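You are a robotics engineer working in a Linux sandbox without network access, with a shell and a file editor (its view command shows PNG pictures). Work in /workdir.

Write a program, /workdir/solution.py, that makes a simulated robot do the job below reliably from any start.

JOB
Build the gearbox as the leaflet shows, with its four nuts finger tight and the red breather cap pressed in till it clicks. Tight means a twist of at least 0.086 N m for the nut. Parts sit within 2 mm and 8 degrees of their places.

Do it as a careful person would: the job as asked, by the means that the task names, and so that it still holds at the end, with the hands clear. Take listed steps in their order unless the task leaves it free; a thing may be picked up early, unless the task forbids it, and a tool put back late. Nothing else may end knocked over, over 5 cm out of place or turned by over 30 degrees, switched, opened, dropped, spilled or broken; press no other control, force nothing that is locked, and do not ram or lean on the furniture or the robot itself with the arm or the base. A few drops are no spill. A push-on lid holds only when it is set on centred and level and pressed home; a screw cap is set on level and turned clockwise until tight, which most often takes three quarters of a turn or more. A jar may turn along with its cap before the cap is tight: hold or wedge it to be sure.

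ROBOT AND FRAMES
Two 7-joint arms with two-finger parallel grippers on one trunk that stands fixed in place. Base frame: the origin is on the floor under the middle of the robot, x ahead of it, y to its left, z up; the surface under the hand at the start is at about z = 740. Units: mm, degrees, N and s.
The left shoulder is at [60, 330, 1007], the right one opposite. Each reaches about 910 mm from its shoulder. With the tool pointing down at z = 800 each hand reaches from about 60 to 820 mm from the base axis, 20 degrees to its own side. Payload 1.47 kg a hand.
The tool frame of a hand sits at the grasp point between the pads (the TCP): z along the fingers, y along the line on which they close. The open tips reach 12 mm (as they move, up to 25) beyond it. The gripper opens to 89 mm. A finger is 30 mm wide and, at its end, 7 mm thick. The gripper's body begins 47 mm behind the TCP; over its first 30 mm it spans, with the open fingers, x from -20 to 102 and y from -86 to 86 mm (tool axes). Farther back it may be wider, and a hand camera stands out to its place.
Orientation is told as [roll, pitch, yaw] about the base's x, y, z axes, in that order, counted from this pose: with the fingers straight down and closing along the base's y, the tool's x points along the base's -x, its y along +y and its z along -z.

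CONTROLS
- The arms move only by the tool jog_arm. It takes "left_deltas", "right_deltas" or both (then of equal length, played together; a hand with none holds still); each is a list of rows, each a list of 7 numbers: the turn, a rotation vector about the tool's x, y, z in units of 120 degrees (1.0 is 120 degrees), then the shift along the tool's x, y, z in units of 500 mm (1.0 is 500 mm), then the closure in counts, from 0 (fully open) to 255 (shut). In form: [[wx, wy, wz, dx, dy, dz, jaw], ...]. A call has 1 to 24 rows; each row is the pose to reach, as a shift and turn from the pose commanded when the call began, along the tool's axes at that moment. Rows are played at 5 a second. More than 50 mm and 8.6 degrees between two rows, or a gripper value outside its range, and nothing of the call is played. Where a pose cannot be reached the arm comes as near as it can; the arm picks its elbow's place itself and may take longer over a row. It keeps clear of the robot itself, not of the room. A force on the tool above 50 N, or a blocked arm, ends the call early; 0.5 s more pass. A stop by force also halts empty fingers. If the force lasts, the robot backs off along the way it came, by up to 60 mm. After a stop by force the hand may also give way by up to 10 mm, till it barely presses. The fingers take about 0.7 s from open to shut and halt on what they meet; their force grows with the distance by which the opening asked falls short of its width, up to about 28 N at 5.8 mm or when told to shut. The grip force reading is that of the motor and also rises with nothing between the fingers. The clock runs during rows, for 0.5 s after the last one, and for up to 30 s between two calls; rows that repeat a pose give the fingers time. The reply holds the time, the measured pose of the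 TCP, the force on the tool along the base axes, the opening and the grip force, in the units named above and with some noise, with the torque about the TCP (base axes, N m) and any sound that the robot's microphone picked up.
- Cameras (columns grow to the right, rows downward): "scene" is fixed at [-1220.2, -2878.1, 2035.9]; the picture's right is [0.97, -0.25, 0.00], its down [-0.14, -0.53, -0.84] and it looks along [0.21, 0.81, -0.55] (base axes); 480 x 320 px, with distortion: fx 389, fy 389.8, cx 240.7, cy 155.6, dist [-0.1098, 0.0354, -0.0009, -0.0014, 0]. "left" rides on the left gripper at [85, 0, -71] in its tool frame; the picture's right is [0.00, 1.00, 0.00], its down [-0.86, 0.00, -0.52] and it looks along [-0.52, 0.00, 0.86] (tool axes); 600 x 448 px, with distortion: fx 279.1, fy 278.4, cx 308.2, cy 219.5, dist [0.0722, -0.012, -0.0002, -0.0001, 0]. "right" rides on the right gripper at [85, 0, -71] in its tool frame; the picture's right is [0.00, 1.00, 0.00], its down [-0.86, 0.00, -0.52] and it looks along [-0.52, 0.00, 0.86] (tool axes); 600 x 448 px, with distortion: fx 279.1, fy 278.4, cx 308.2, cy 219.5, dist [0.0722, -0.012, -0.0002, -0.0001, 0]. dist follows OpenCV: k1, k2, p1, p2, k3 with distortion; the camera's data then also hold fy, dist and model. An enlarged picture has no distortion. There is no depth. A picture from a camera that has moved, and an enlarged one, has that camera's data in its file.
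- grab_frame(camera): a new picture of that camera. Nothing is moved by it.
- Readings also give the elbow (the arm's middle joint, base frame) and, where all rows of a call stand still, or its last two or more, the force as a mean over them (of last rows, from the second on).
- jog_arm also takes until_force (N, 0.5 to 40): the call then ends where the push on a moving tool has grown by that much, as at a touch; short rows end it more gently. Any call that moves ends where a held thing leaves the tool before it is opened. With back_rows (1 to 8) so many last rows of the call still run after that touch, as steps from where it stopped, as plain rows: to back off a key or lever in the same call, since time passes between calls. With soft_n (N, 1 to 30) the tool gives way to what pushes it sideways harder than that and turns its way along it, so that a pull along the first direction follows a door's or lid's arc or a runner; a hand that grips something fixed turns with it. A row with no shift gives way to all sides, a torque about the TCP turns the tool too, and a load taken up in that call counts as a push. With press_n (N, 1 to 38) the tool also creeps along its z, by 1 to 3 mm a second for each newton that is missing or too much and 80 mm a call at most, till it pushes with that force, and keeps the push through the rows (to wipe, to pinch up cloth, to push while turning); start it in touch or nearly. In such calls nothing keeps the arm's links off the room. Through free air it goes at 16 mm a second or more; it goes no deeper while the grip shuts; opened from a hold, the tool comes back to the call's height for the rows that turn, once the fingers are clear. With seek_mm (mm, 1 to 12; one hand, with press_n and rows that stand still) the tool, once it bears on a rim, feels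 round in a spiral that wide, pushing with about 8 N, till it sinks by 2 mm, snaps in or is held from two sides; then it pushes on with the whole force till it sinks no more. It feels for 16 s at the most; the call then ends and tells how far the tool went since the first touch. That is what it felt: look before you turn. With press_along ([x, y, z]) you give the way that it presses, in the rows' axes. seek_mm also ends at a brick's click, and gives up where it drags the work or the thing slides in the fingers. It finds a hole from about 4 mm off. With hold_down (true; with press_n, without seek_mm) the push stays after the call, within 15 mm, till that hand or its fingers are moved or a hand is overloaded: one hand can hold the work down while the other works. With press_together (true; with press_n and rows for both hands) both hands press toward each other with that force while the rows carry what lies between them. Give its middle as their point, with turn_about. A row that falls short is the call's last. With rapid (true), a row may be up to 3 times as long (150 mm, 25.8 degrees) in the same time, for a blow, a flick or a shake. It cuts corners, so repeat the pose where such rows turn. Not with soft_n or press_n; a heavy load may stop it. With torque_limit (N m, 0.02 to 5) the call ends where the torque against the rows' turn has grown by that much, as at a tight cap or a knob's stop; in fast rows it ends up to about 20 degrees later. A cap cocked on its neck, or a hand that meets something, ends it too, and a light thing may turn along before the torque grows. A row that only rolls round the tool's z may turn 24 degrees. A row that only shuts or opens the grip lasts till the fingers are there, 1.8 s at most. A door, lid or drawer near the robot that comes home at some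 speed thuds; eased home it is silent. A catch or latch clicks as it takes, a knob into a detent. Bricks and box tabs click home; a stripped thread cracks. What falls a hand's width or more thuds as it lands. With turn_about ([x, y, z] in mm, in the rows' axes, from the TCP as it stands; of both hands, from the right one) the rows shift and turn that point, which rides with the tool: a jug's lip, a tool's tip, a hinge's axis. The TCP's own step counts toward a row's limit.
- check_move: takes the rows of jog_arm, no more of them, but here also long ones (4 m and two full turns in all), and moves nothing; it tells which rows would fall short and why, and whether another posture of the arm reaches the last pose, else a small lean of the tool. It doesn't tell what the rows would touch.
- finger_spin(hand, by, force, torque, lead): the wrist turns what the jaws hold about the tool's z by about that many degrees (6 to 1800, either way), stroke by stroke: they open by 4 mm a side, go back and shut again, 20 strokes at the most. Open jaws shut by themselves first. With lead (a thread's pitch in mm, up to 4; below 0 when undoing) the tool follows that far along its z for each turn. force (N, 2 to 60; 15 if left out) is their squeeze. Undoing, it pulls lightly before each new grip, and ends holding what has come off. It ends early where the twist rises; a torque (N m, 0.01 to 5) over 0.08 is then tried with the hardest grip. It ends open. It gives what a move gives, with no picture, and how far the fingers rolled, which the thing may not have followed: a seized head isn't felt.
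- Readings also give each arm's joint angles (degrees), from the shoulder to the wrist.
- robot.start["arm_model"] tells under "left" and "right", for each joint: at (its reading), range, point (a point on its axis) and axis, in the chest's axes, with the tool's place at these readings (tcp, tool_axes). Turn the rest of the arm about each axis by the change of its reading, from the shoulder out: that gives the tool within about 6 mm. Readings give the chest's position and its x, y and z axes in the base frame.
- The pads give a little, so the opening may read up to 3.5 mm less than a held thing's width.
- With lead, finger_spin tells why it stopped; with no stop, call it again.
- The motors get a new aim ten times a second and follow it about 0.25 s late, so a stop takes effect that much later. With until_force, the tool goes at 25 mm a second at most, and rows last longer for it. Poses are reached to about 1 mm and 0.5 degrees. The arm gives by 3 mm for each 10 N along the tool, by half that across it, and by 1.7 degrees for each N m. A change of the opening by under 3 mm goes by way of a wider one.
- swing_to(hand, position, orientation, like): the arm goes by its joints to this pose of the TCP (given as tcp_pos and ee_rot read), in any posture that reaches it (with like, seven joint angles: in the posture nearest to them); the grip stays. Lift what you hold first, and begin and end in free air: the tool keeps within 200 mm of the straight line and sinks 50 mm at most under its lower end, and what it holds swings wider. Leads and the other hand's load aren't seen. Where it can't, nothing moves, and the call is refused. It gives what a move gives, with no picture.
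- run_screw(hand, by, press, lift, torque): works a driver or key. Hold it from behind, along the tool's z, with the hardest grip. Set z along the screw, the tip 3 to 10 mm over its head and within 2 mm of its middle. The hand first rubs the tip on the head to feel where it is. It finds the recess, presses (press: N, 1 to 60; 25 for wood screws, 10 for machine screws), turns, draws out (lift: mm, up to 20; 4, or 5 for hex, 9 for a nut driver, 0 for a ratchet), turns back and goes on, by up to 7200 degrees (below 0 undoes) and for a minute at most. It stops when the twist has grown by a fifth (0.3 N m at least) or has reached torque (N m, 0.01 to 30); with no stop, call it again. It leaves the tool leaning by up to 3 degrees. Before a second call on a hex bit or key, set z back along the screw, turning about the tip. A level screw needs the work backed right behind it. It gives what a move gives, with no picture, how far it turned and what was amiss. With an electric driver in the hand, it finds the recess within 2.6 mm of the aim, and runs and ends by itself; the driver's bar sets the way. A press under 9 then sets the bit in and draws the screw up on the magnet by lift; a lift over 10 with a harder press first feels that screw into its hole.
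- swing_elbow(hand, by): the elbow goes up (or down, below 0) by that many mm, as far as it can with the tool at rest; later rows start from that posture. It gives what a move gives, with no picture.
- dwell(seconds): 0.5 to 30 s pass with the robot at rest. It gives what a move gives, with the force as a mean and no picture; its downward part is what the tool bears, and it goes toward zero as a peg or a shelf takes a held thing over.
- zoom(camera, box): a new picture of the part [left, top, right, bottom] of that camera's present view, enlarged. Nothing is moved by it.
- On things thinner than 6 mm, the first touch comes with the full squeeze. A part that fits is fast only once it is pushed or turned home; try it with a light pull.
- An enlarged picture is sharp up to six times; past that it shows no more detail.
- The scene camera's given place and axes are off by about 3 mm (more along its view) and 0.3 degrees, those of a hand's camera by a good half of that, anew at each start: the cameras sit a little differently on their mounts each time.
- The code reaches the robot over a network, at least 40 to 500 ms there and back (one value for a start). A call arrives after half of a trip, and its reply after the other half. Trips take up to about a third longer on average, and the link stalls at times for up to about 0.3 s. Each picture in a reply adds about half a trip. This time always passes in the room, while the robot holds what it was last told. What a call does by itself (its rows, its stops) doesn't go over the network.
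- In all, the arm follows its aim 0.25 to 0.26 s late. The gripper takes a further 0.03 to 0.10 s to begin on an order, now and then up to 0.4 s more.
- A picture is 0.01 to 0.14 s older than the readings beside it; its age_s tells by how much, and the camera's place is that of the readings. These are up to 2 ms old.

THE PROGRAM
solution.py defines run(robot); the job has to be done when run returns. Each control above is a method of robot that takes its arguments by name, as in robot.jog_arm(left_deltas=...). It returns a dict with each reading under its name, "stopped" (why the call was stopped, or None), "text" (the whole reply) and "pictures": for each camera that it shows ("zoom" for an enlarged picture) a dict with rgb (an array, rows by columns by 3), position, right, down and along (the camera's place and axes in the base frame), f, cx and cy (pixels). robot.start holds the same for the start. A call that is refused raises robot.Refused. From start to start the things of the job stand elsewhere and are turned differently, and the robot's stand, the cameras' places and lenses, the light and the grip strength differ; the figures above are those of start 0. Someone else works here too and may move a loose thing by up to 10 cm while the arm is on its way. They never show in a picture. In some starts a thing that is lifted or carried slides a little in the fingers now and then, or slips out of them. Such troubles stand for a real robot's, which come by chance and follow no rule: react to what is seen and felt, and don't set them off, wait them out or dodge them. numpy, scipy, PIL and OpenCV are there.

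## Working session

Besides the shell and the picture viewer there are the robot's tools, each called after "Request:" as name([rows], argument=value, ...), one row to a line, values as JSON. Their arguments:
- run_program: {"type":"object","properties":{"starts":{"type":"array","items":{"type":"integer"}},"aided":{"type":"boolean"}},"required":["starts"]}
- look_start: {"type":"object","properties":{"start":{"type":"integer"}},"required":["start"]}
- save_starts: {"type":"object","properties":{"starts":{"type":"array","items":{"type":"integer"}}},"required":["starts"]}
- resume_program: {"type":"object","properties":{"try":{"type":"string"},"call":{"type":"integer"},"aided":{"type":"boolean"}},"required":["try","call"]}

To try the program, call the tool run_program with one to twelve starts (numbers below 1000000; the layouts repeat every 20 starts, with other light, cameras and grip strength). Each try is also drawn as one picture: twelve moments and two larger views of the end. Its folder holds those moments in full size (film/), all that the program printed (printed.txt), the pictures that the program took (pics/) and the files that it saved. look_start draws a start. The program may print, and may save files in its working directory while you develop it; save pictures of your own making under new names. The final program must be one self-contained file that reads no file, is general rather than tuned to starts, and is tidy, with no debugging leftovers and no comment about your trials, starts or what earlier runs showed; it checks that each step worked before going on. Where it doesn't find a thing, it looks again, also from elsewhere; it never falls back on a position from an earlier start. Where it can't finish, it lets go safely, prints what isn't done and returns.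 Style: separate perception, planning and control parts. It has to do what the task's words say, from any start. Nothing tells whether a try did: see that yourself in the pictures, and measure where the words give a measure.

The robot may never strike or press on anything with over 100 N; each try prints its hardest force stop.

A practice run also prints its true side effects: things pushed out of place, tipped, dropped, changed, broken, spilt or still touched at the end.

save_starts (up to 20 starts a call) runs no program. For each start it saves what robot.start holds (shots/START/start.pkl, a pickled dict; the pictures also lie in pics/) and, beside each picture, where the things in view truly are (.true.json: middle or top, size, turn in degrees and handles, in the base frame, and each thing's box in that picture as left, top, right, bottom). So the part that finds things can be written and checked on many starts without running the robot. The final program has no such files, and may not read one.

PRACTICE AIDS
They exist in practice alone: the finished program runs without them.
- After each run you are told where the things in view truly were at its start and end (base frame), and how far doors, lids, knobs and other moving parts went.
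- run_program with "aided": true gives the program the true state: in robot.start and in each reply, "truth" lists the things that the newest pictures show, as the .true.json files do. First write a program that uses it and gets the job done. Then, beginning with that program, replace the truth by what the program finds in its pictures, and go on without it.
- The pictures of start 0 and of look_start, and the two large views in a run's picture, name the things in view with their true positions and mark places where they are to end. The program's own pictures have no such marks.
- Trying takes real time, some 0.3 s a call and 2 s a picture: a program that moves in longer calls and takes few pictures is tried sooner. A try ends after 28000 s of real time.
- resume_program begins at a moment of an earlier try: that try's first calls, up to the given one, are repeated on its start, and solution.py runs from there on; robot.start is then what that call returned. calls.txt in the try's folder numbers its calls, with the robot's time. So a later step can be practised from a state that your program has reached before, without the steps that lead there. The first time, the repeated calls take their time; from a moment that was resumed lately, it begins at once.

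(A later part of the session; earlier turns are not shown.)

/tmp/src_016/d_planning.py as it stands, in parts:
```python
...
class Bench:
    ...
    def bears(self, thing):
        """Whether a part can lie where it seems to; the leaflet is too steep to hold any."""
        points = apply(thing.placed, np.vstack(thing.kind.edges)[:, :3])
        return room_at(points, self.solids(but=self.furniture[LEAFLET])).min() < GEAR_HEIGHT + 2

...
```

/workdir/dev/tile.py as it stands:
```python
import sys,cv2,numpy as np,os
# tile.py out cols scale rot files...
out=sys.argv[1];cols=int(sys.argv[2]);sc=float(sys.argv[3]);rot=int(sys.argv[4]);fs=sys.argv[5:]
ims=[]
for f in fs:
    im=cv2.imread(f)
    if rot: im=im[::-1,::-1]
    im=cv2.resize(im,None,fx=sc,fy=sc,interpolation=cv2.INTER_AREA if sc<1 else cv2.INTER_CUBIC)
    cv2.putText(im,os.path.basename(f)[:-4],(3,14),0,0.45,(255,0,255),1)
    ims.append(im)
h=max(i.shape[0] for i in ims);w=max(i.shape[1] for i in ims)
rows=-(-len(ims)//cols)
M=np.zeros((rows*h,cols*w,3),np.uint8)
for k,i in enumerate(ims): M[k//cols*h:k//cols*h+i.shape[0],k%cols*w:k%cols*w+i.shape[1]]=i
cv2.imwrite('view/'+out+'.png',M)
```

```bash
cd /workdir && for f in runs/0{09,13,14,15,16,18}*/log.txt; do grep -B2 "slipped out" $f | grep -v "^--" | cut -c1-110 | paste - - - | sed "s|^|$(dirname $f | cut -c6-) |" | sed -E 's/ w[0-9]+ c[0-9]+//g; s/ +/ /g' | awk -F'\t' '{print substr($1,1,50) " | " substr($2,1,70) " | " substr($3,1,45)}'; done
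```

```text
009_start20 [110 229s] move right [ 588.45 -420.06 | [110 229s] carry [549.71 13.22 775.6 0.1 0.1 -90.11] 21.49 | [111 232s] SETBACK lower output bearing the b
009_start25 [125 272s] move left [376.23 292.09 87 | [127 277s] gripped pinion shaft 11.2 26.5 [ 0.57 0.01 0.64 0. -0.1 -0. | [128 280s] SETBACK pinion shaft the pinion sh
009_start29 [162 337s] move left [376.58 302.77 91 | [162 337s] carry [400.18 -85.93 805.4 -0.1 -0.1 90.01] 2.98 | [163 339s] SETBACK long shaft the long shaft 
009_start31 [288 601s] move right [ 483.33 -373.13 | [290 608s] gripped ball bearing 30.1 27.6 [-0.53 -0.17 0.08 0.1 0.2 -0 | [291 610s] SETBACK upper input bearing the ba
009_start35 [175 381s] move right [ 626.53 -383.58 | [177 388s] gripped large gear 21.9 21.9 [-0.13 0.38 0.39 0.2 -0. -0.14 | [178 390s] SETBACK middle large gear the larg
009_start35 [285 628s] move left [677.85 274.24 91 | [285 628s] carry [599.71 -45.48 829.3 0. -0.1 78.1 ] 5.12 | [286 630s] SETBACK cover the cover slipped ou
013_start40 [127 246s] gripped ball bearing 29.2 2 | [128 246s] held [ 0.38 0.17 -0. -0.02 -0.01 -0.02] 0.91 [ 0.46 0.17 -0 | [129 249s] SETBACK lower output bearing the b
013_start57 [224 444s] gripped large gear 21.8 27. | [225 444s] held [-0.31 -0.11 0.01 -0.11 0.19 -0.28] 0.87 [-0.64 -0.13  | [226 448s] SETBACK middle large gear the larg
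013_start57 [454 898s] move right [ 481.57 -319.94 | [454 898s] carry [600.29 63.76 815.82 0. 0. -89.78] 10.7 | [455 901s] SETBACK output large gear the larg
016_start41 [342 892s] gripped ball bearing 29.7 2 | [343 892s] held [ 0.61 -0.08 0. -0.01 0.04 0. ] 0.92 [ 0.59 -0.08 0.02 | [344 896s] SETBACK upper output bearing the b
016_start41 [403 1044s] gripped ball bearing 29.4  | [404 1044s] held [ 0.38 -0.06 0.01 -0.01 0.17 -0.01] 0.91 [ 0.32 -0.05 | [405 1049s] SETBACK upper output bearing the 
016_start46 [223 535s] gripped pinion shaft 11.5 2 | [224 535s] held [-0.23 -0.04 0. -0.23 -0.13 0.57] 0.74 [-0.13 -0.02 -0 | [225 541s] SETBACK pinion shaft the pinion sh
016_start46 [471 1212s] gripped ball bearing 29.8  | [472 1212s] held [ 1.19 -0.1 0. -0.03 -0.01 -0.01] 0.66 [-1.29 -0.46 1 | [473 1217s] SETBACK upper output bearing the 
016_start46 [532 1360s] move right [ 651.2 -327.54 | [532 1360s] carry [599.62 -36.95 838.42 -0. 0. -89.94] 29.43 | [533 1364s] SETBACK upper output bearing the 
016_start47 [135 296s] gripped ball bearing 29.7 2 | [136 296s] held [-0.02 0.29 -0. 0.01 0.02 -0.01] 0.91 [ 0.04 0.3 -0.07 | [137 302s] SETBACK lower middle bearing the b
016_start47 [376 919s] held [ 0.03 0.04 -0.11 0.11 | [377 925s] move left [549.69 56.03 884. -0.08 -0. 78.03] miss [-0.19 1 | [378 929s] SETBACK cover the cover slipped ou
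016_start49 [344 809s] gripped ball bearing 30.1 2 | [345 809s] held [ 0.62 -0.18 0.01 0.02 0.15 -0.01] 0.87 [ 0.55 -0.17 0 | [346 813s] SETBACK upper input bearing the ba
016_start49 [746 1684s] carry [283. -25.2 769.51 0 | [747 1689s] move right [283. -25.2 883.16 0. -10. -60. ] miss [ 1.3 -0 | [748 1693s] SETBACK nut 4 the nut slipped out
016_start51 [283 686s] gripped pinion shaft 11.7 2 | [284 686s] held [-0.34 0.37 0. 0.1 -0.24 -0.46] 0.75 [ 0.36 0.37 -0.97 | [285 691s] SETBACK pinion shaft the pinion sh
016_start51 [429 1067s] gripped small gear 21.6 24 | [430 1067s] held [-0. -0.14 0.01 -0.01 0.02 -0.25] 0.75 [-1.14 -0.25 1 | [431 1072s] SETBACK small gear the small gear
016_start51 [695 1805s] move right [ 442.4 -468.95 | [695 1805s] carry [ 449.81 -135.91 815.82 0. 0. -95.24] 8.7 | [696 1808s] SETBACK output large gear the lar
016_start53 [341 893s] gripped ball bearing 29.5 2 | [342 893s] held [-0.39 0.21 0.01 0.01 0.22 0.24] 0.91 [-0.44 0.18 0.09 | [343 898s] SETBACK upper input bearing the ba
016_start53 [458 1194s] gripped ball bearing 30.1  | [459 1194s] held [-0.75 0.25 -0.02 0.01 -0.13 -0.04] 0.87 [-0.4 0.25 - | [460 1199s] SETBACK upper output bearing the 
016_start53 [516 1332s] gripped ball bearing 29.1  | [517 1332s] held [-0.24 0.24 -0.01 -0.05 -0.02 -0.01] 0.88 [-0.02 0.23 | [518 1337s] SETBACK upper output bearing the 
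016_start53 [574 1474s] gripped ball bearing 29.9  | [575 1474s] held [-0.08 0.23 0. -0.06 0.08 0.01] 0.89 [-0.05 0.23 -0.0 | [576 1479s] SETBACK upper output bearing the 
018_start44 [113 244s] move right [398.87 -66.7 88 | [113 244s] carry [500.33 55.36 776.32 -0. 0. -90.06] 11.0 | [114 246s] SETBACK lower middle bearing the b
018_start48 [475 914s] gripped cover 37.8 27.7 [ 0 | [476 914s] held [-0.12 -0.29 0.06 -0.11 0.13 -0.35] 0.78 [-0.32 -0.3 0 | [477 917s] SETBACK cover the cover slipped ou
018_start52 [152 293s] gripped pinion shaft 11.1 2 | [153 293s] held [-0.25 -0.21 0.01 -0.38 -0.43 0.42] 0.73 [-0.07 -0.18  | [154 297s] SETBACK pinion shaft the pinion sh
018_start54 [294 544s] gripped small gear 21.9 23. | [295 544s] held [ 0.65 -0.23 0. -0. 0.08 0.41] 0.78 [ 0.19 -0.24 0.67  | [296 547s] SETBACK small gear the small gear 
018_start54 [367 677s] move right [ 437.93 -368.98 | [367 677s] carry [499.57 -94.15 815.81 0. 0. -94.41] 8.41 | [368 680s] SETBACK small gear the small gear 
018_start58 [378 809s] move right [ 560.14 -294.92 | [378 809s] carry [500.15 63.89 815.82 0. 0. -87.75] 9.48 | [379 813s] SETBACK output large gear the larg
```

```bash
cd /workdir && for s in 50 42; do echo == $s; grep -E "SETBACK|closer|RELAY|DROP|put down|TRUTH breather|gripped breather|plan breather" runs/018_start$s/log.txt | grep -A60 -m1 "SETBACK breather" | sed -E 's/ w[0-9]+ c[0-9]+//g; s/ +/ /g' | cut -c1-150 | head -48; done
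```

```text
== 50
[801 1655s] SETBACK breather cap let fall
[807 1665s] TRUTH breather cap [273.0, 168.0, 748.0] tilt 90
[857 1760s] closer breather cap [273.28 167.85 748.51] [272.43 167.49 747.74] 90.48 fit 0.68
[857 1760s] plan breather cap right [270.11 167.41 769.89 1.39 0.48 -11.38] 28.0 111.51 RELAY 90>80
[862 1781s] gripped breather cap 15.8 28.2 [ 0.69 -0.41 0.11 0.01 0.02 0.18]
[869 1799s] put down breather cap [ 0.14 0.31 -2.54] 80.15 [-0.4 0.4 0.9]
[875 1810s] TRUTH breather cap [322.0, -129.0, 748.0] tilt 90
[886 1833s] closer breather cap [ 321.47 -129.37 746.85] [ 321.47 -129.54 747.25] 90.04 fit 0.78
[886 1833s] plan breather cap right [ 320.32 -127.39 769.39 -0.19 0.04 -60.01] 28.0 109.6 RELAY 90>80
[889 1845s] gripped breather cap 15.6 27.9 [ 0.18 -0.61 0.51 -0.01 -0.24 0.11]
[896 1861s] put down breather cap [-0.03 -0.32 -0.87] 79.96 [0.7 0.2 0.6]
[902 1873s] TRUTH breather cap [327.0, -128.0, 748.0] tilt 90
[913 1897s] closer breather cap [ 327.44 -128.49 746.86] [ 327.28 -128.61 746.86] 90.02 fit 0.78
[913 1897s] plan breather cap right [ 326.84 -126.04 768.99 -2.36 0.02 -59.93] 28.0 111.8 RELAY 90>80
[916 1910s] gripped breather cap 15.6 28.4 [-0.44 0.24 -0.19 0.06 0.08 0.13]
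[923 1926s] put down breather cap [ 0.07 -0.68 -1.76] 79.78 [ 0.3 -0.1 -0.9]
[940 1962s] closer breather cap [ 324.03 -129.81 746.73] [ 324.03 -129.95 747.14] 89.12 fit 0.67
[940 1962s] plan breather cap right [ 327.57 -136.23 769.39 -0.21 -0.88 -61.27] 28.0 109.9 RELAY 89>80
[943 1975s] gripped breather cap 15.5 27.5 [ 0.33 -0.07 -0.39 -0.09 0.18 -0.03]
[950 1990s] put down breather cap [ 0.27 -0.07 -0.48] 80.19 [-0.4 0.2 0.1]
[967 2024s] closer breather cap [ 326.55 -130.67 746.77] [ 326.42 -130.89 747.13] 90.02 fit 0.78
[967 2024s] SETBACK breather cap no hand can bring the breather cap to the case
[1019 2123s] closer breather cap [ 326.5 -130.69 746.71] [ 326.53 -130.8 747.01] 89.94 fit 0.76
[1019 2123s] plan breather cap right [ 324.59 -129.08 769.13 2. -0.06 -58.99] 28.0 111.39 RELAY 90>80
[1022 2135s] gripped breather cap 15.7 28.7 [-0.39 0.28 0.57 0. 0.36 0.19]
[1029 2152s] put down breather cap [-0.01 0.29 -4.14] 79.93 [0.4 0.7 0.8]
[1045 2187s] closer breather cap [ 322.5 -125.59 747.11] [ 322.56 -125.62 747.24] 90.05 fit 0.78
[1045 2187s] plan breather cap right [ 322.1 -123.09 769.37 -2.2 0.05 -60.47] 28.0 111.39 RELAY 90>80
[1048 2200s] gripped breather cap 15.4 28.3 [ 0.1 -0.21 0.23 0. 0.15 -0.03]
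[1055 2216s] put down breather cap [ 0.15 -0.31 -0.41] 79.89 [ 0.4 -0.3 0.4]
[1072 2250s] closer breather cap [ 325.27 -131.14 746.91] [ 325.44 -131.21 746.86] 89.81 fit 0.76
[1072 2250s] plan breather cap right [ 328.35 -138.13 769.01 1.82 -0.19 -61.81] 28.0 111.33 RELAY 90>80
[1075 2263s] gripped breather cap 15.7 28.2 [-0.25 0.23 -0.31 -0.02 -0.11 0.21]
[1082 2279s] put down breather cap [-0.03 -0.05 -2.27] 79.8 [-0.3 0.1 0.6]
[1099 2314s] closer breather cap [ 324.15 -128.56 746.63] [ 324.32 -128.84 747.33] 89.9 fit 0.77
[1099 2314s] plan breather cap right [ 322.98 -126.75 769.47 0.3 -0.1 -59.99] 28.0 109.68 RELAY 90>80
[1102 2327s] gripped breather cap 15.8 28.0 [-0.38 -0.05 0.83 -0.2 0. 0.19]
[1109 2344s] put down breather cap [-0.53 0.27 -4.44] 79.89 [-0.5 0.1 0.8]
[1126 2379s] closer breather cap [ 322.17 -125.56 746.9 ] [ 322.25 -125.52 747.1 ] 90.05 fit 0.78
[1126 2379s] SETBACK breather cap no hand can bring the breather cap to the case
[1178 2478s] closer breather cap [ 322.21 -125.44 746.79] [ 322.2 -125.62 747.29] 90.03 fit 0.79
[1178 2478s] plan breather cap right [ 321.31 -123.33 769.43 -0.97 0.03 -59.93] 28.0 110.25 RELAY 90>80
[1181 2490s] gripped breather cap 15.5 27.5 [-0.31 0.13 0.37 0.07 0.07 -0.07]
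[1188 2507s] put down breather cap [ 0.1 0.41 -3.99] 80.13 [ 0.2 0.5 -0.5]
[1205 2541s] closer breather cap [ 323.14 -125.05 746.66] [ 323.25 -125.05 747.1 ] 89.69 fit 0.78
[1205 2541s] plan breather cap right [ 326.36 -131.83 769.27 1.8 -0.31 -60.04] 28.0 111.16 RELAY 90>80
[1208 2553s] gripped breather cap 15.4 27.7 [-0.26 0.43 0.53 0. -0.29 0.04]
[1215 2569s] put down breather cap [ 0.2 -0.55 -1.44] 79.9 [ 0.5 -0.2 1.2]
== 42
[472 869s] SETBACK breather cap let fall
[478 878s] TRUTH breather cap [533.0, -179.0, 748.0] tilt 90
[521 952s] closer breather cap [ 533.44 -178.78 748.03] [ 533.51 -178.83 747.97] 89.94 fit 0.82
[521 952s] plan breather cap right [ 531.36 -186.09 770.11 2.11 -0.06 -100.28] 28.0 111.71 RELAY 90>80
[524 965s] gripped breather cap 15.6 27.6 [ 0.64 -0.11 0.09 -0.21 -0.04 0.08]
[531 980s] put down breather cap [0.11 0.27 0.12] 79.77 [0.2 0. 0.4]
[536 989s] TRUTH breather cap [420.0, -173.0, 748.0] tilt 90
[546 1007s] closer breather cap [ 420.56 -172.71 747.55] [ 420.46 -172.63 747.65] 90.04 fit 0.79
[546 1007s] plan breather cap right [ 420.82 -175.2 767.79 -1.06 0.04 -90.35] 28.0 110.19 RELAY 90>80
[549 1019s] gripped breather cap 15.9 27.5 [ 0.28 -0.2 0.41 -0.14 -0.24 -0.05]
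[556 1034s] put down breather cap [-0.15 0.89 -0.33] 79.98 [ 1.2 -0.8 0.5]
[561 1043s] TRUTH breather cap [419.0, -171.0, 748.0] tilt 90
[571 1061s] closer breather cap [ 419.78 -170.95 747.62] [ 419.84 -171.11 747.78] 89.97 fit 0.8
[571 1061s] plan breather cap right [ 419.55 -173.65 767.92 0.76 -0.03 -90.37] 28.0 109.65 RELAY 90>80
[574 1073s] gripped breather cap 15.6 27.8 [ 0.25 0.75 0.38 -0.06 0.13 -0.03]
[581 1088s] put down breather cap [ 0.3 0.91 -0.53] 80.02 [-0.2 0.1 1. ]
[596 1115s] closer breather cap [ 417.33 -170.5 747.5 ] [ 417.52 -170.62 747.57] 90.12 fit 0.75
[596 1115s] plan breather cap right [ 416.69 -178.2 769.68 1.86 0.12 -90.85] 28.0 110.97 RELAY 90>80
[599 1127s] gripped breather cap 16.0 27.7 [ 0.41 -0.1 0.32 0.04 -0.02 0.15]
[606 1142s] put down breather cap [-0.15 0.13 -2.1 ] 80.11 [0.4 0.8 0.3]
[621 1168s] closer breather cap [ 419.7 -168.92 748.04] [ 419.97 -169. 748.03] 89.95 fit 0.75
[621 1168s] SETBACK breather cap no hand can bring the breather cap to the case
[672 1258s] closer breather cap [ 419.74 -169.07 747.85] [ 419.79 -169.03 747.87] 90.23 fit 0.83
[672 1258s] plan breather cap right [ 419.27 -171.66 767.99 1.48 0.23 -89.82] 28.0 110.39 RELAY 90>80
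[675 1270s] gripped breather cap 15.5 28.2 [ 0.23 0.06 -0.39 0.02 -0.13 0.12]
[682 1284s] put down breather cap [ 0.25 -0.14 0.56] 79.85 [-0.5 0. 1.1]
[697 1311s] closer breather cap [ 419.77 -172.01 747.67] [ 419.66 -172.1 747.75] 90.18 fit 0.77
[697 1311s] plan breather cap right [ 420.2 -174.71 767.87 -1.51 0.18 -89.9 ] 28.0 110.63 RELAY 90>80
[700 1323s] gripped breather cap 15.5 27.9 [-0.3 0.41 -0.07 0.11 0.32 0.3 ]
[707 1338s] put down breather cap [ 0.18 0.98 -0.37] 80.04 [0.5 0.1 1.1]
[722 1364s] closer breather cap [ 419.98 -170.72 747.56] [ 420.11 -170.67 747.79] 90.1 fit 0.82
[722 1364s] plan breather cap right [ 420.85 -178.27 769.9 -2.39 0.1 -91.33] 28.0 111.42 RELAY 90>80
[725 1376s] gripped breather cap 15.6 27.7 [0.55 0.27 0. 0.09 0.1 0.03]
[732 1391s] put down breather cap [ 0.5 0.65 -1.34] 80.09 [-0.8 0. 0.7]
[747 1418s] closer breather cap [ 421.3 -169.53 747.99] [ 421.56 -169.57 748.1 ] 89.82 fit 0.76
[747 1418s] plan breather cap left [ 421.52 -183. 769.68 0.1 -14.82 89.63] 28.0 35.22 RELAY 90>10
[752 1437s] gripped breather cap 15.5 28.0 [ 0.58 0.4 -1.38 -0.2 -0.18 0.17]
[759 1454s] put down breather cap [-0.17 -0.19 -0.36] 10.17 [-0.6 0.3 1.2]
[762 1458s] SETBACK breather cap no hand can bring the breather cap to the case
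[769 1470s] TRUTH breather cap [420.0, 0.0, 751.0] tilt 0
[812 1544s] closer breather cap [420.31 0.35 750.73] [420.13 0.33 750.86] 0.47 fit 0.91
[812 1544s] plan breather cap right [420.07 0.13 777. 0.13 0.45 -92.4 ] 28.0 58.93 direct
[816 1555s] plan breather cap right [420.08 0.29 777. 0.11 0.46 -94.45] 28.0 58.93 direct
[819 1563s] gripped breather cap 15.9 28.3 [ 0.42 -0.59 0.1 -0.01 0.14 -0.15]
[831 1581s] TRUTH breather cap [581.0, -14.0, 808.0] tilt 0
```

```bash
cd /workdir && for s in 55 56 57 52; do echo == $s; grep -E "SETBACK|closer|RELAY|DROP|put down|TRUTH (small|short|pinion)" runs/018_start$s/log.txt | sed -E 's/ w[0-9]+ c[0-9]+//g; s/ +/ /g' | cut -c1-140 | tail -16; done; ls runs/018_start5[5672]/*closer0*
```

```text
== 55
[626 1597s] closer small gear [627.36 -90.8 762.24] [627.54 -90.79 761.79] 34.66 fit 0.51
[655 1686s] closer small gear [625.97 -98.08 769.33] [627.48 -90.91 762.14] 33.87 fit 0.45
[713 1848s] closer small gear [679.63 225.31 794.91] [678.92 224.59 796.18] 58.83 fit 0.41
[751 1950s] closer small gear [673.25 310.91 791.87] [674.14 311.24 791.39] 60.37 fit 0.42
[762 1983s] SETBACK small gear no small gear is within reach
[845 2210s] closer small gear [618.64 -27.95 815.8 ] [621.63 -36.82 822.99] 61.16 fit 0.46
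[873 2299s] closer small gear [629.29 -92.48 768.46] [628.78 -83.46 768.63] 64.73 fit 0.46
[931 2464s] closer small gear [679.04 234.01 790.47] [678.38 235.69 794.16] 58.93 fit 0.42
[974 2582s] plan small gear right [ 628.36 -37.23 842.48 -1.71 -1.15 -178.46] 43.2 23.23 RELAY 61>5
[978 2598s] SETBACK small gear the fingers missed the small gear
[1041 2738s] closer small gear [669.45 325. 805.73] [682.49 326.65 805.75] 126.9 fit 0.42
[1085 2870s] closer small gear [617.9 -28.96 816.38] [620.94 -38.27 823.06] 61.07 fit 0.45
[1097 2912s] closer small gear [627.56 -91.42 761.92] [627.79 -90.83 762.41] 34.97 fit 0.51
[1109 2951s] closer small gear [625.48 -99.46 767.13] [627.19 -97.69 764.01] 63.22 fit 0.47
[1167 3114s] closer small gear [678.69 235.64 792.83] [673.61 240.82 792.64] 62.37 fit 0.44
[1206 3219s] SETBACK small gear no small gear is within reach
== 56
[405 782s] closer short shaft [318.19 -32.4 746.99] [318.32 -32.44 746.8 ] 93.56 fit 0.75
[405 782s] plan short shaft left [318.69 -44.3 770.15 1.71 -18.56 88.07] 23.8 35.92 RELAY 94>0
[418 819s] put down short shaft [ 5.04 -1.78 18.59] 1.18 [ 0. 0.3 -0.3]
[425 835s] TRUTH short shaft [586.0, -82.0, 774.0] tilt 0
[439 861s] TRUTH short shaft [450.0, -94.0, 782.0] tilt 0
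[490 959s] DROP at row 10 of 14 [ 446.54 -101.91 890.42 0. 0. -88.47]
[490 959s] SETBACK small gear let fall
[496 967s] TRUTH small gear [424.0, -139.0, 765.0] tilt 60
[555 1080s] closer small gear [ 422.82 -138.46 765.05] [ 423.28 -138.46 764.65] 62.81 fit 0.77
[558 1084s] SETBACK small gear no small gear is within reach
[633 1248s] closer small gear [ 422.96 -138.3 764.99] [ 423.11 -138.65 764.56] 62.91 fit 0.78
[636 1253s] SETBACK small gear no small gear is within reach
[714 1417s] closer small gear [ 423. -138.36 764.36] [ 423.17 -138.33 764.76] 62.87 fit 0.77
[717 1422s] SETBACK small gear no small gear is within reach
[782 1558s] closer small gear [ 422.76 -138.66 765.1 ] [ 423.2 -138.55 764.65] 62.88 fit 0.77
[785 1563s] SETBACK small gear no small gear is within reach
== 57
[131 240s] SETBACK lower output bearing the fingers missed the ball bearing
[233 425s] DROP at row 6 of 11 [579.86 136.35 910.54 0. 0. 93.89]
[233 425s] SETBACK short shaft let fall
[239 434s] TRUTH short shaft [572.0, 129.0, 754.0] tilt 96
[306 566s] closer short shaft [572.36 128.87 754.54] [572.51 128.83 754.43] 96.38 fit 0.77
[306 566s] SETBACK short shaft no short shaft is within reach
[371 698s] closer short shaft [546.81 456.66 779.36] [546.82 456.69 779.41] 0.08 fit 0.87
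[373 705s] SETBACK short shaft the short shaft is no longer where it was
[437 817s] closer long shaft [546.83 456.45 787.16] [546.87 456.62 787.6 ] 0.05 fit 0.86
[443 832s] closer short shaft [546.78 456.44 779.12] [546.76 456.51 779.12] 0.2 fit 0.86
[445 837s] SETBACK short shaft the short shaft is no longer where it was
[511 955s] closer long shaft [546.82 456.71 787.46] [546.67 456.54 787.38] 0.06 fit 0.87
[517 977s] closer short shaft [546.82 456.71 779.46] [546.8 456.55 779.38] 0.16 fit 0.82
[547 1062s] closer long shaft [546.97 456.76 787.51] [546.64 456.63 787.44] 0.11 fit 0.86
[549 1068s] SETBACK short shaft the short shaft is no longer where it was
== 52
[154 297s] SETBACK pinion shaft the pinion shaft slipped out of the fingers
[221 417s] closer pinion shaft [598.58 379.21 782.5 ] [598.64 378.97 782.37] 0.35 fit 0.8
[229 440s] DROP at row 10 of 14 [551.78 9.45 910.67 0. 0.01 173.11]
[229 440s] SETBACK pinion shaft let fall
[235 450s] TRUTH pinion shaft [521.0, -48.0, 758.0] tilt 100
[293 562s] closer pinion shaft [476.37 278.37 787.23] [476.06 278.54 787.01] 0.17 fit 0.55
[319 646s] closer pinion shaft [521.19 -47.53 757.5 ] [521.99 -47.59 757.7 ] 99.79 fit 0.67
[319 646s] SETBACK pinion shaft no pinion shaft is within reach
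[382 776s] closer large gear [ 400.64 -130.12 750.15] [ 400.67 -130.41 749.99] 0.2 fit 0.72
[404 833s] closer pinion shaft [521.27 -47.37 757.17] [522.04 -47.24 757.55] 99.95 fit 0.62
[404 833s] SETBACK pinion shaft no pinion shaft is within reach
[466 956s] closer large gear [ 400.7 -130.12 749.95] [ 400.79 -130.13 749.8 ] 0.08 fit 0.73
[488 1015s] closer pinion shaft [521.18 -47.48 757.49] [521.75 -47.38 758.04] 99.71 fit 0.66
[488 1015s] SETBACK pinion shaft no pinion shaft is within reach
runs/018_start52/s221_closer0_pinionshaft.jpg
runs/018_start52/s293_closer0_pinionshaft.jpg
runs/018_start52/s319_closer0_pinionshaft.jpg
runs/018_start52/s382_closer0_largegear.jpg
runs/018_start52/s404_closer0_pinionshaft.jpg
runs/018_start52/s466_closer0_largegear.jpg
runs/018_start52/s488_closer0_pinionshaft.jpg
runs/018_start55/s1041_closer0_smallgear.jpg
runs/018_start55/s1085_closer0_smallgear.jpg
runs/018_start55/s1097_closer0_smallgear.jpg
runs/018_start55/s1109_closer0_smallgear.jpg
runs/018_start55/s1167_closer0_smallgear.jpg
runs/018_start55/s239_closer0_shortshaft.jpg
runs/018_start55/s393_closer0_smallgear.jpg
runs/018_start55/s411_closer0_smallgear.jpg
runs/018_start55/s487_closer0_smallgear.jpg
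runs/018_start55/s588_closer0_smallgear.jpg
runs/018_start55/s602_closer0_smallgear.jpg
runs/018_start55/s614_closer0_smallgear.jpg
runs/018_start55/s626_closer0_smallgear.jpg
runs/018_start55/s655_closer0_smallgear.jpg
runs/018_start55/s713_closer0_smallgear.jpg
runs/018_start55/s751_closer0_smallgear.jpg
runs/018_start55/s845_closer0_smallgear.jpg
runs/018_start55/s873_closer0_smallgear.jpg
runs/018_start55/s931_closer0_smallgear.jpg
runs/018_start56/s238_closer0_shortshaft.jpg
runs/018_start56/s305_closer0_shortshaft.jpg
runs/018_start56/s378_closer0_shortshaft.jpg
runs/018_start56/s405_closer0_shortshaft.jpg
runs/018_start56/s555_closer0_smallgear.jpg
runs/018_start56/s633_closer0_smallgear.jpg
runs/018_start56/s714_closer0_smallgear.jpg
runs/018_start56/s782_closer0_smallgear.jpg
runs/018_start57/s306_closer0_shortshaft.jpg
runs/018_start57/s371_closer0_shortshaft.jpg
runs/018_start57/s437_closer0_longshaft.jpg
runs/018_start57/s443_closer0_shortshaft.jpg
runs/018_start57/s511_closer0_longshaft.jpg
runs/018_start57/s517_closer0_shortshaft.jpg
runs/018_start57/s547_closer0_longshaft.jpg
```

```bash
cd /workdir && python3 dev/tile.py a 3 0.8 0 runs/018_start55/s626_closer{0,1,2}_smallgear.jpg runs/018_start56/s555_closer{0,1,2}_smallgear.jpg runs/018_start57/s306_closer{0,1,2}_shortshaft.jpg runs/018_start52/s319_closer{0,1,2}_pinionshaft.jpg; grep -E "SETBACK|closer|RELAY|DROP|put down|TRUTH (small|short|pinion|long)|gripped (short|long)|held" runs/018_start56/log.txt | sed -E 's/ w[0-9]+ c[0-9]+//g; s/ +/ /g' | cut -c1-140 | sed -n '5,26p';  grep -E "SETBACK|closer|RELAY|DROP|put down|TRUTH (long)|gripped (long)" runs/018_start59/log.txt | sed -E 's/ w[0-9]+ c[0-9]+//g; s/ +/ /g' | cut -c1-140 | grep -A32 -m1 "SETBACK long"
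```

```text
[127 234s] held [ 0.11 -0.17 -0.01 -0.04 -0.05 0.01] 0.92 [ 0.38 -0.17 -0.29 -0.05 0.14 0.02] 0.92
[132 246s] held [ 0.02 -0.01 -0.01 -0.01 -0.02 0.01] 0.89 [ 0.2 -0.01 -0.2 -0.04 0.13 0.01] 0.89
[149 277s] held [-0.04 0.27 0.01 0.11 -0.15 -0.72] 0.69 [ 1.16 0.1 -1.57 0.01 -1.98 0.35] 0.69
[154 288s] held [-0.02 -0.12 0.16 -0.01 -0.06 0.25] 0.76 [-0.35 -0.09 0.41 -0.03 -0.04 0.05] 0.78
[166 315s] gripped short shaft 12.0 27.9 [ 0.03 -0.34 0.04 -0. 0. -0.2 ]
[167 315s] held [-0. -0.18 -0.01 -0.15 -0.04 -0.19] 0.78 [ 0.99 -0.2 -1.19 -0.16 -0.51 -0.08] 0.78
[169 321s] DROP at row 3 of 10 [392.31 -2.04 911.13 0. 0. -89.79]
[169 321s] SETBACK short shaft let fall
[175 330s] TRUTH short shaft [411.0, 26.0, 747.0] tilt 93
[238 442s] closer short shaft [410.72 26.33 746.91] [410.83 26.53 747.01] 93.39 fit 0.69
[238 442s] plan short shaft left [422.06 22.72 770.37 3.67 -18.36 153.23] 23.8 80.11 RELAY 93>0
[240 454s] SETBACK short shaft the fingers met something on the way to the short shaft
[305 577s] closer short shaft [410.67 26.41 746.86] [410.82 26.43 747.07] 93.51 fit 0.71
[305 577s] plan short shaft right [410.03 28.22 768.27 -3.43 -1.48 -25.49] 23.8 120.32 RELAY 94>80
[310 597s] gripped short shaft 13.9 27.6 [ 0.77 0.38 -0.27 0.03 -0.02 0.19]
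[310 597s] SETBACK short shaft the fingers missed the short shaft
[378 719s] closer short shaft [410.78 26.91 746.78] [410.98 27.15 746.71] 93.61 fit 0.71
[378 719s] plan short shaft left [407.93 28.83 768.44 0.6 6.39 154.89] 23.8 121.85 RELAY 94>80
[381 732s] gripped short shaft 12.2 27.7 [ 0.17 -0.73 1.26 0.1 0.11 0.01]
[382 732s] held [ 0.16 0.09 0.01 -0. 0.33 0.07] 0.5 [ 1.42 -0.07 -1.61 0.03 2.76 -0.07] 0.59
[386 743s] held [ 0.03 -0.03 -0.26 0.01 0.79 -0.23] 0.51 [ 0.03 -0.03 -0.26 0.01 0.79 -0.23] 0.51
[388 749s] put down short shaft [ 0.17 -0.06 -0.4 ] 79.9 [0.2 0.1 1. ]
[313 586s] SETBACK long shaft let fall
[319 594s] TRUTH long shaft [378.0, 17.0, 748.0] tilt 94
[381 715s] closer long shaft [378.53 16.92 747.63] [378.42 16.71 747.81] 94.05 fit 0.69
[381 715s] plan long shaft left [379.36 11.02 767.87 -0.57 0.95 101.32] 23.8 117.18 RELAY 94>80
[384 729s] gripped long shaft 12.3 25.8 [ 0.54 -0.02 0.33 -0.03 -0.05 0.18]
[391 745s] put down long shaft [ 0.46 0.43 -0.08] 80.19 [-0.1 0.4 0. ]
[396 753s] TRUTH long shaft [402.0, 93.0, 747.0] tilt 94
[406 773s] closer long shaft [402.19 93.71 747.13] [402.02 93.7 747.14] 94.17 fit 0.69
[406 773s] plan long shaft left [401.55 87.93 769.19 -1.13 0.83 89.69] 23.8 111.95 RELAY 94>80
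[409 787s] gripped long shaft 12.1 25.8 [-0.05 0.37 0.71 0.03 -0.23 -0.19]
[416 803s] put down long shaft [-0.12 -0.63 -0.21] 79.74 [ 0. -0.1 -0.2]
[431 838s] closer long shaft [400.6 94.6 747.88] [400.78 94.81 747.3 ] 94.15 fit 0.65
[431 838s] plan long shaft left [401.8 83.05 770.98 2.43 -24.13 89.47] 23.8 74.39 RELAY 94>0
[433 850s] SETBACK long shaft the fingers met something on the way to the long shaft
[501 972s] closer long shaft [400.83 94.87 747.56] [400.61 94.51 747.63] 93.86 fit 0.63
[501 972s] plan long shaft left [402.5 82.88 771.32 4.7 -23.8 88.64] 23.8 67.21 RELAY 94>0
[503 984s] SETBACK long shaft the fingers met something on the way to the long shaft
[571 1115s] closer long shaft [400.79 94.76 747.39] [400.72 95.02 747.18] 94.25 fit 0.62
[571 1115s] plan long shaft left [400.16 89.21 769.22 -1.54 0.75 90.28] 23.8 112.16 RELAY 94>80
[574 1134s] gripped long shaft 11.9 26.3 [ 0.14 -0.21 0.08 -0.16 0.35 0.22]
[581 1151s] put down long shaft [ 0.54 -0.36 -0.38] 79.93 [0.1 0.4 0. ]
[586 1158s] TRUTH long shaft [402.0, 92.0, 747.0] tilt 94
[596 1184s] closer long shaft [401.82 92.71 747.61] [402.16 92.58 747.29] 94.1 fit 0.68
[596 1184s] plan long shaft left [402.74 86.83 769.34 1.7 0.9 89.35] 23.8 112.52 RELAY 94>80
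[599 1198s] gripped long shaft 12.2 25.7 [-0.14 -0.03 -0.14 0.2 0.1 0.15]
[606 1214s] put down long shaft [-0.53 -0.03 -0.3 ] 80.2 [0.2 0.4 0. ]
[621 1248s] closer long shaft [400.77 94.29 747.45] [400.72 94.54 747.34] 94.04 fit 0.67
[621 1248s] plan long shaft left [401.45 88.81 769.39 1.84 0.95 90.29] 23.8 112.47 RELAY 94>80
[624 1262s] gripped long shaft 12.5 26.4 [ 0.25 -0.31 0.41 -0.14 -0.05 -0.19]
[631 1278s] put down long shaft [0.65 0.1 1.68] 79.87 [ 0.7 0.2 -0.4]
[646 1311s] closer long shaft [400.95 95.11 747.51] [401.12 95.49 747.58] 93.91 fit 0.77
[646 1311s] plan long shaft left [401.54 89.77 767.66 1.23 1.09 89.96] 23.8 111.81 RELAY 94>80
[649 1324s] gripped long shaft 12.0 25.6 [ 0.06 0.33 0.24 -0.13 0.01 0.04]
```

View /workdir/view/a.png

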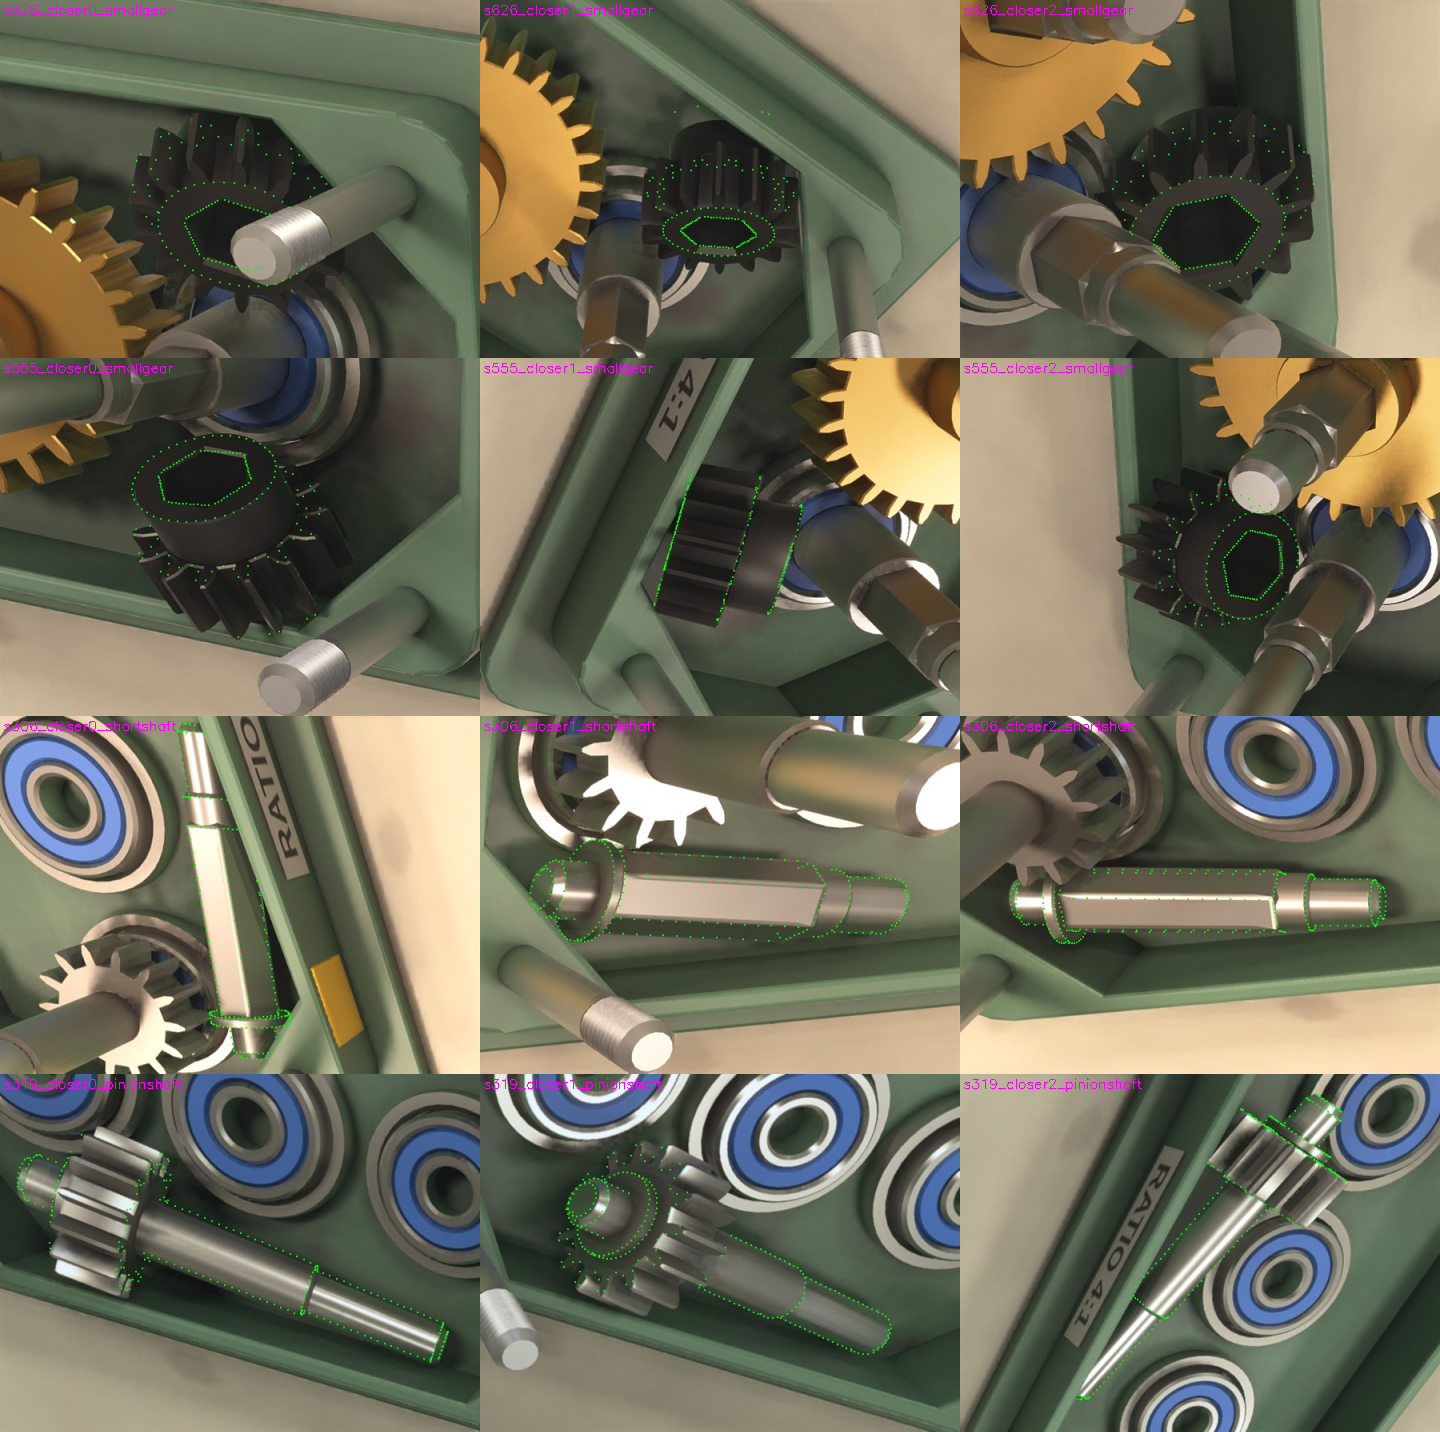

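```bash
cd /workdir
grep -E "^(432|433|502|503) " runs/018_start59/replies.txt | cut -c1-520; grep -E "^(239|240) " runs/018_start56/replies.txt | cut -c1-520; grep -E "^\[(40[5-9]|41[0-9]|42[0-9]) " runs/018_start56/log.txt | sed -E 's/ w[0-9]+ c[0-9]+//g; s/ +/ /g' | cut -c1-160; grep -E "^(41[2-9]) " runs/018_start56/replies.txt | cut -c1-420
```

```text
432 jog_arm {'left_deltas': (17, 187)} clock: 845.0 | tcp_pos: [401.5, 83.0, 881.8] | ee_rot: [2.7, -24.4, 89.4] | wrist_force: [0.9, 0.0, 0.1] | mean force: [0.52, 0.47, -0.07] | ft_torque: [0.03, -0.02, 0.0] | width: 23.5 | gripper_force: 0.1 | joint angles: [27.0, 11.7, 17.9, 117.0, -19.6, 72.7, -35.5] | elbow: [147.9, 265.4, 1284.1] | left joints allow a turn about the tool's z of: [140.0, -210.0]
433 jog_arm {'left_deltas': (24, 187), 'until_force': 4} clock: 849.5 | tcp_pos: [401.5, 83.0, 795.3] | ee_rot: [2.7, -24.2, 89.4] | wrist_force: [0.1, 1.0, 0.7] | ft_torque: [-0.01, -0.01, 0.0] | width: 23.5 | gripper_force: 0.1 | joint angles: [27.6, 20.8, 16.6, 120.6, -24.4, 61.2, -30.0] | elbow: [186.4, 247.2, 1262.8] | left joints allow a turn about the tool's z of: [170.0, -210.0] | stopped in row 19 (left hand): the force on the tool changed by as much as was asked; the commanded pose now lies on the row's l
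502 jog_arm {'left_deltas': (17, 187)} clock: 979.9 | tcp_pos: [402.6, 83.2, 882.7] | ee_rot: [4.8, -23.7, 88.4] | wrist_force: [0.1, -0.1, 0.2] | mean force: [0.14, 0.1, 0.0] | ft_torque: [-0.02, -0.03, 0.02] | width: 23.1 | gripper_force: 0.0 | joint angles: [11.8, 13.9, 33.6, 115.6, -21.6, 74.7, -34.9] | elbow: [167.2, 279.0, 1283.4] | left joints allow a turn about the tool's z of: [170.0, -210.0]
503 jog_arm {'left_deltas': (24, 187), 'until_force': 4} clock: 984.4 | tcp_pos: [402.6, 82.8, 794.4] | ee_rot: [4.7, -23.5, 88.4] | wrist_force: [-0.5, 0.0, 0.8] | ft_torque: [-0.13, -0.03, -0.03] | width: 23.1 | gripper_force: 0.0 | joint angles: [13.9, 23.7, 30.5, 119.2, -28.5, 63.9, -28.2] | elbow: [207.4, 265.4, 1256.4] | left joints allow a turn about the tool's z of: [170.0, -210.0] | stopped in row 19 (left hand): the force on the tool changed by as much as was asked; the commanded pose now lies on the row'
239 jog_arm {'left_deltas': (8, 187)} clock: 449.4 | tcp_pos: [422.5, 22.4, 881.5] | ee_rot: [3.3, -18.2, 153.2] | wrist_force: [0.7, 0.5, 0.1] | mean force: [-0.03, -0.31, -0.04] | ft_torque: [-0.02, 0.01, -0.03] | width: 23.4 | gripper_force: 0.1 | joint angles: [19.7, 20.7, 19.8, 104.3, 0.3, 73.2, 13.0] | elbow: [194.3, 263.5, 1261.7] | left joints allow a turn about the tool's z of: [230.0, -170.0]
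240 jog_arm {'left_deltas': (24, 187), 'until_force': 4} clock: 454.4 | tcp_pos: [422.4, 22.6, 779.9] | ee_rot: [3.7, -18.6, 153.0] | wrist_force: [-0.3, 0.1, 1.1] | ft_torque: [-0.08, -0.01, -0.02] | width: 23.4 | gripper_force: 0.2 | joint angles: [20.9, 30.4, 18.2, 108.5, -2.2, 59.9, 13.2] | elbow: [234.5, 247.8, 1232.9] | left joints allow a turn about the tool's z of: [220.0, -200.0] | stopped in row 22 (left hand): the force on the tool changed by as much as was asked; the commanded pose now lies on the row's
[405 782s] closer short shaft [318.19 -32.4 746.99] [318.32 -32.44 746.8 ] 93.56 fit 0.75
[405 782s] plan short shaft left [318.69 -44.3 770.15 1.71 -18.56 88.07] 23.8 35.92 RELAY 94>0
[406 788s] move right [402.65 81.05 980. 0. 0. -55.3 ] miss [ 0.35 -0.35 -0.3 0.1 0. 0.1 ]
[408 793s] move left [318.69 -44.3 881.07 1.71 -18.56 88.07] miss [ 0.31 -0.3 0.43 -0.01 0.06 0.23]
[410 800s] gripped short shaft 13.8 27.5 [ 0.21 -0. 0.45 -0.01 0.06 -0.17]
[411 800s] held [-0.5 0.11 -0.01 0.02 0.36 -0.22] 0.71 [ 1.28 0.08 -1.95 0.11 1.2 -0.42] 0.8
[412 803s] move left [318.69 -44.3 882.79 1.71 -18.56 88.07] miss [ 0.41 -0.1 0.51 -0.01 0.06 -0.17]
[412 803s] carry [580. -55.95 784.87 0. 75. 90. ] 6.86
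[414 810s] move left [580. -55.95 897.34 0. 75. 90. ] miss [-1.1 -0.15 -0.04 0.4 -0. 0.3 ]
[416 815s] held [ 1.02 -0.01 -1.16 0.09 0.66 -0.23] 0.78 [ 1. -0. -1.06 0.09 0.8 -0.25] 0.81
[418 819s] put down short shaft [ 5.04 -1.78 18.59] 1.18 [ 0. 0.3 -0.3]
[421 824s] move left [584.3 -57.9 888.47 -6.1 74.5 84. ] miss [ 0.3 1. 0.23 -0.2 0. -0.1 ]
[421 824s] plan short shaft right [ 584.41 -81.44 799.06 0. 0. -119.91] 23.8 4.9 direct
[422 828s] move left [480. -56.9 980. 0. 0. 83.9] miss [-1. -0.2 0.1 0. 0.3 0. ]
[424 835s] move right [ 584.41 -81.44 877.07 0. 0. -119.91] miss [-0.21 0.44 0.33 0. 0. 0.11]
[425 835s] TRUTH short shaft [586.0, -82.0, 774.0] tilt 0
[425 835s] TRUTH gearbox cover [498.0, 229.0, 764.0] tilt 0
[425 835s] inspect short shaft [586.23 -81.53 740. ] 5.66 moved [ 1.82 -0.08] fit 0.81
[425 835s] plan short shaft right [ 586.23 -81.53 799.06 0. -0. -114.34] 23.8 4.92 direct
[426 838s] move right [ 586.23 -81.53 877.07 0. -0. -114.34] miss [ 0.27 0.03 -0.27 -0. 0. -0.16]
[428 843s] gripped short shaft 11.9 28.5 [ 0.27 -0.27 0.34 -0. 0. -0.16]
[429 843s] held [ 0.05 -0.22 -0. 0.46 -0.07 0.47] 0.74 [ 0.42 -0.21 -0.38 0.53 -0.35 0.51] 0.76
412 jog_arm {'left_deltas': (10, 255)} clock: 803.2 | tcp_pos: [319.1, -44.4, 883.3] | ee_rot: [1.7, -18.5, 87.9] | wrist_force: [0.2, -0.4, -0.7] | mean force: [-0.29, -0.27, -0.43] | ft_torque: [0.03, 0.0, 0.01] | width: 13.8 | gripper_force: 27.8 | joint angles: [10.6, 24.9, 55.4, 109.2, -27.4, 76.7, -14.1] | elbow: [198.0, 261.2, 1258.1] | left joints allow a turn about the tool's z of: [180.0, -200.0]
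413 jog_arm {'left_deltas': (13, 255)} clock: 807.2 | tcp_pos: [569.6, -54.8, 903.6] | ee_rot: [0.1, 32.9, 89.9] | wrist_force: [-0.4, -0.7, 0.3] | ft_torque: [0.03, 0.01, -0.03] | width: 13.8 | gripper_force: 27.9 | joint angles: [-20.6, 45.0, 62.0, 101.4, -15.8, 37.4, -52.2] | elbow: [290.1, 365.5, 1198.1] | left joints allow a turn about the tool's z of: [150.0, -260.0]
414 jog_arm {'left_deltas': (12, 255)} clock: 810.2 | tcp_pos: [578.9, -56.1, 897.3] | ee_rot: [0.4, 75.0, 90.3] | wrist_force: [1.1, -0.2, -1.6] | mean force: [0.04, 0.08, -1.04] | ft_torque: [0.05, 0.0, -0.03] | width: 13.8 | gripper_force: 28.0 | joint angles: [-39.3, 85.4, 79.2, 110.3, -11.4, 19.3, -82.4] | elbow: [321.5, 475.5, 1022.3] | left joints allow a turn about the tool's z of: [120.0, -310.0]
415 jog_arm {'left_deltas': (20, 255), 'until_force': 4} clock: 814.8 | tcp_pos: [579.9, -55.7, 807.1] | ee_rot: [-1.4, 74.9, 88.6] | wrist_force: [0.5, 0.2, -1.3] | mean force: [0.01, 0.23, -0.74] | ft_torque: [0.01, 0.02, -0.03] | width: 13.8 | gripper_force: 27.7 | joint angles: [-37.5, 94.8, 73.7, 106.0, -14.4, 18.9, -90.4] | elbow: [320.5, 466.7, 966.9] | left joints allow a turn about the tool's z of: [110.0, -
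416 zoom {'camera': 'left', 'box': [220, 204, 396, 335]} 3.43 times; it has an f, cx and cy of its own
417 jog_arm {'left_deltas': (6, 255), 'until_force': 4} clock: 817.5 | tcp_pos: [582.3, -56.7, 801.9] | ee_rot: [-5.1, 74.4, 85.1] | wrist_force: [0.5, 0.6, -0.2] | mean force: [0.16, 0.02, -0.32] | ft_torque: [0.0, 0.0, -0.02] | width: 13.8 | gripper_force: 28.5 | joint angles: [-36.9, 95.1, 73.3, 105.2, -14.9, 18.6, -91.1] | elbow: [323.2, 463.9, 966.8] | left joints allow a turn about the tool's z of: [110.0, -320
418 jog_arm {'left_deltas': (15, 255), 'until_force': 2.5} clock: 819.1 | tcp_pos: [584.3, -57.9, 802.7] | ee_rot: [-6.1, 74.5, 84.0] | wrist_force: [0.0, 0.3, -0.3] | ft_torque: [0.06, -0.02, 0.03] | width: 13.8 | gripper_force: 27.9 | joint angles: [-36.6, 95.3, 73.6, 104.7, -15.0, 18.9, -91.3] | elbow: [322.2, 465.5, 965.7] | left joints allow a turn about the tool's z of: [110.0, -320.0] | the left forearm leant 
419 jog_arm {'left_deltas': (1, 204)} clock: 820.1 | tcp_pos: [584.8, -57.7, 802.9] | ee_rot: [-6.3, 74.5, 83.9] | wrist_force: [0.1, -0.9, 0.7] | mean force: [0.13, 0.03, 0.03] | ft_torque: [0.0, 0.0, -0.01] | width: 17.4 | gripper_force: 0.2 | joint angles: [-36.6, 95.3, 73.6, 104.7, -15.0, 18.9, -91.3] | elbow: [322.2, 465.5, 965.7] | left joints allow a turn about the tool's z of: [110.0, -320.0] | hardest press 
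```

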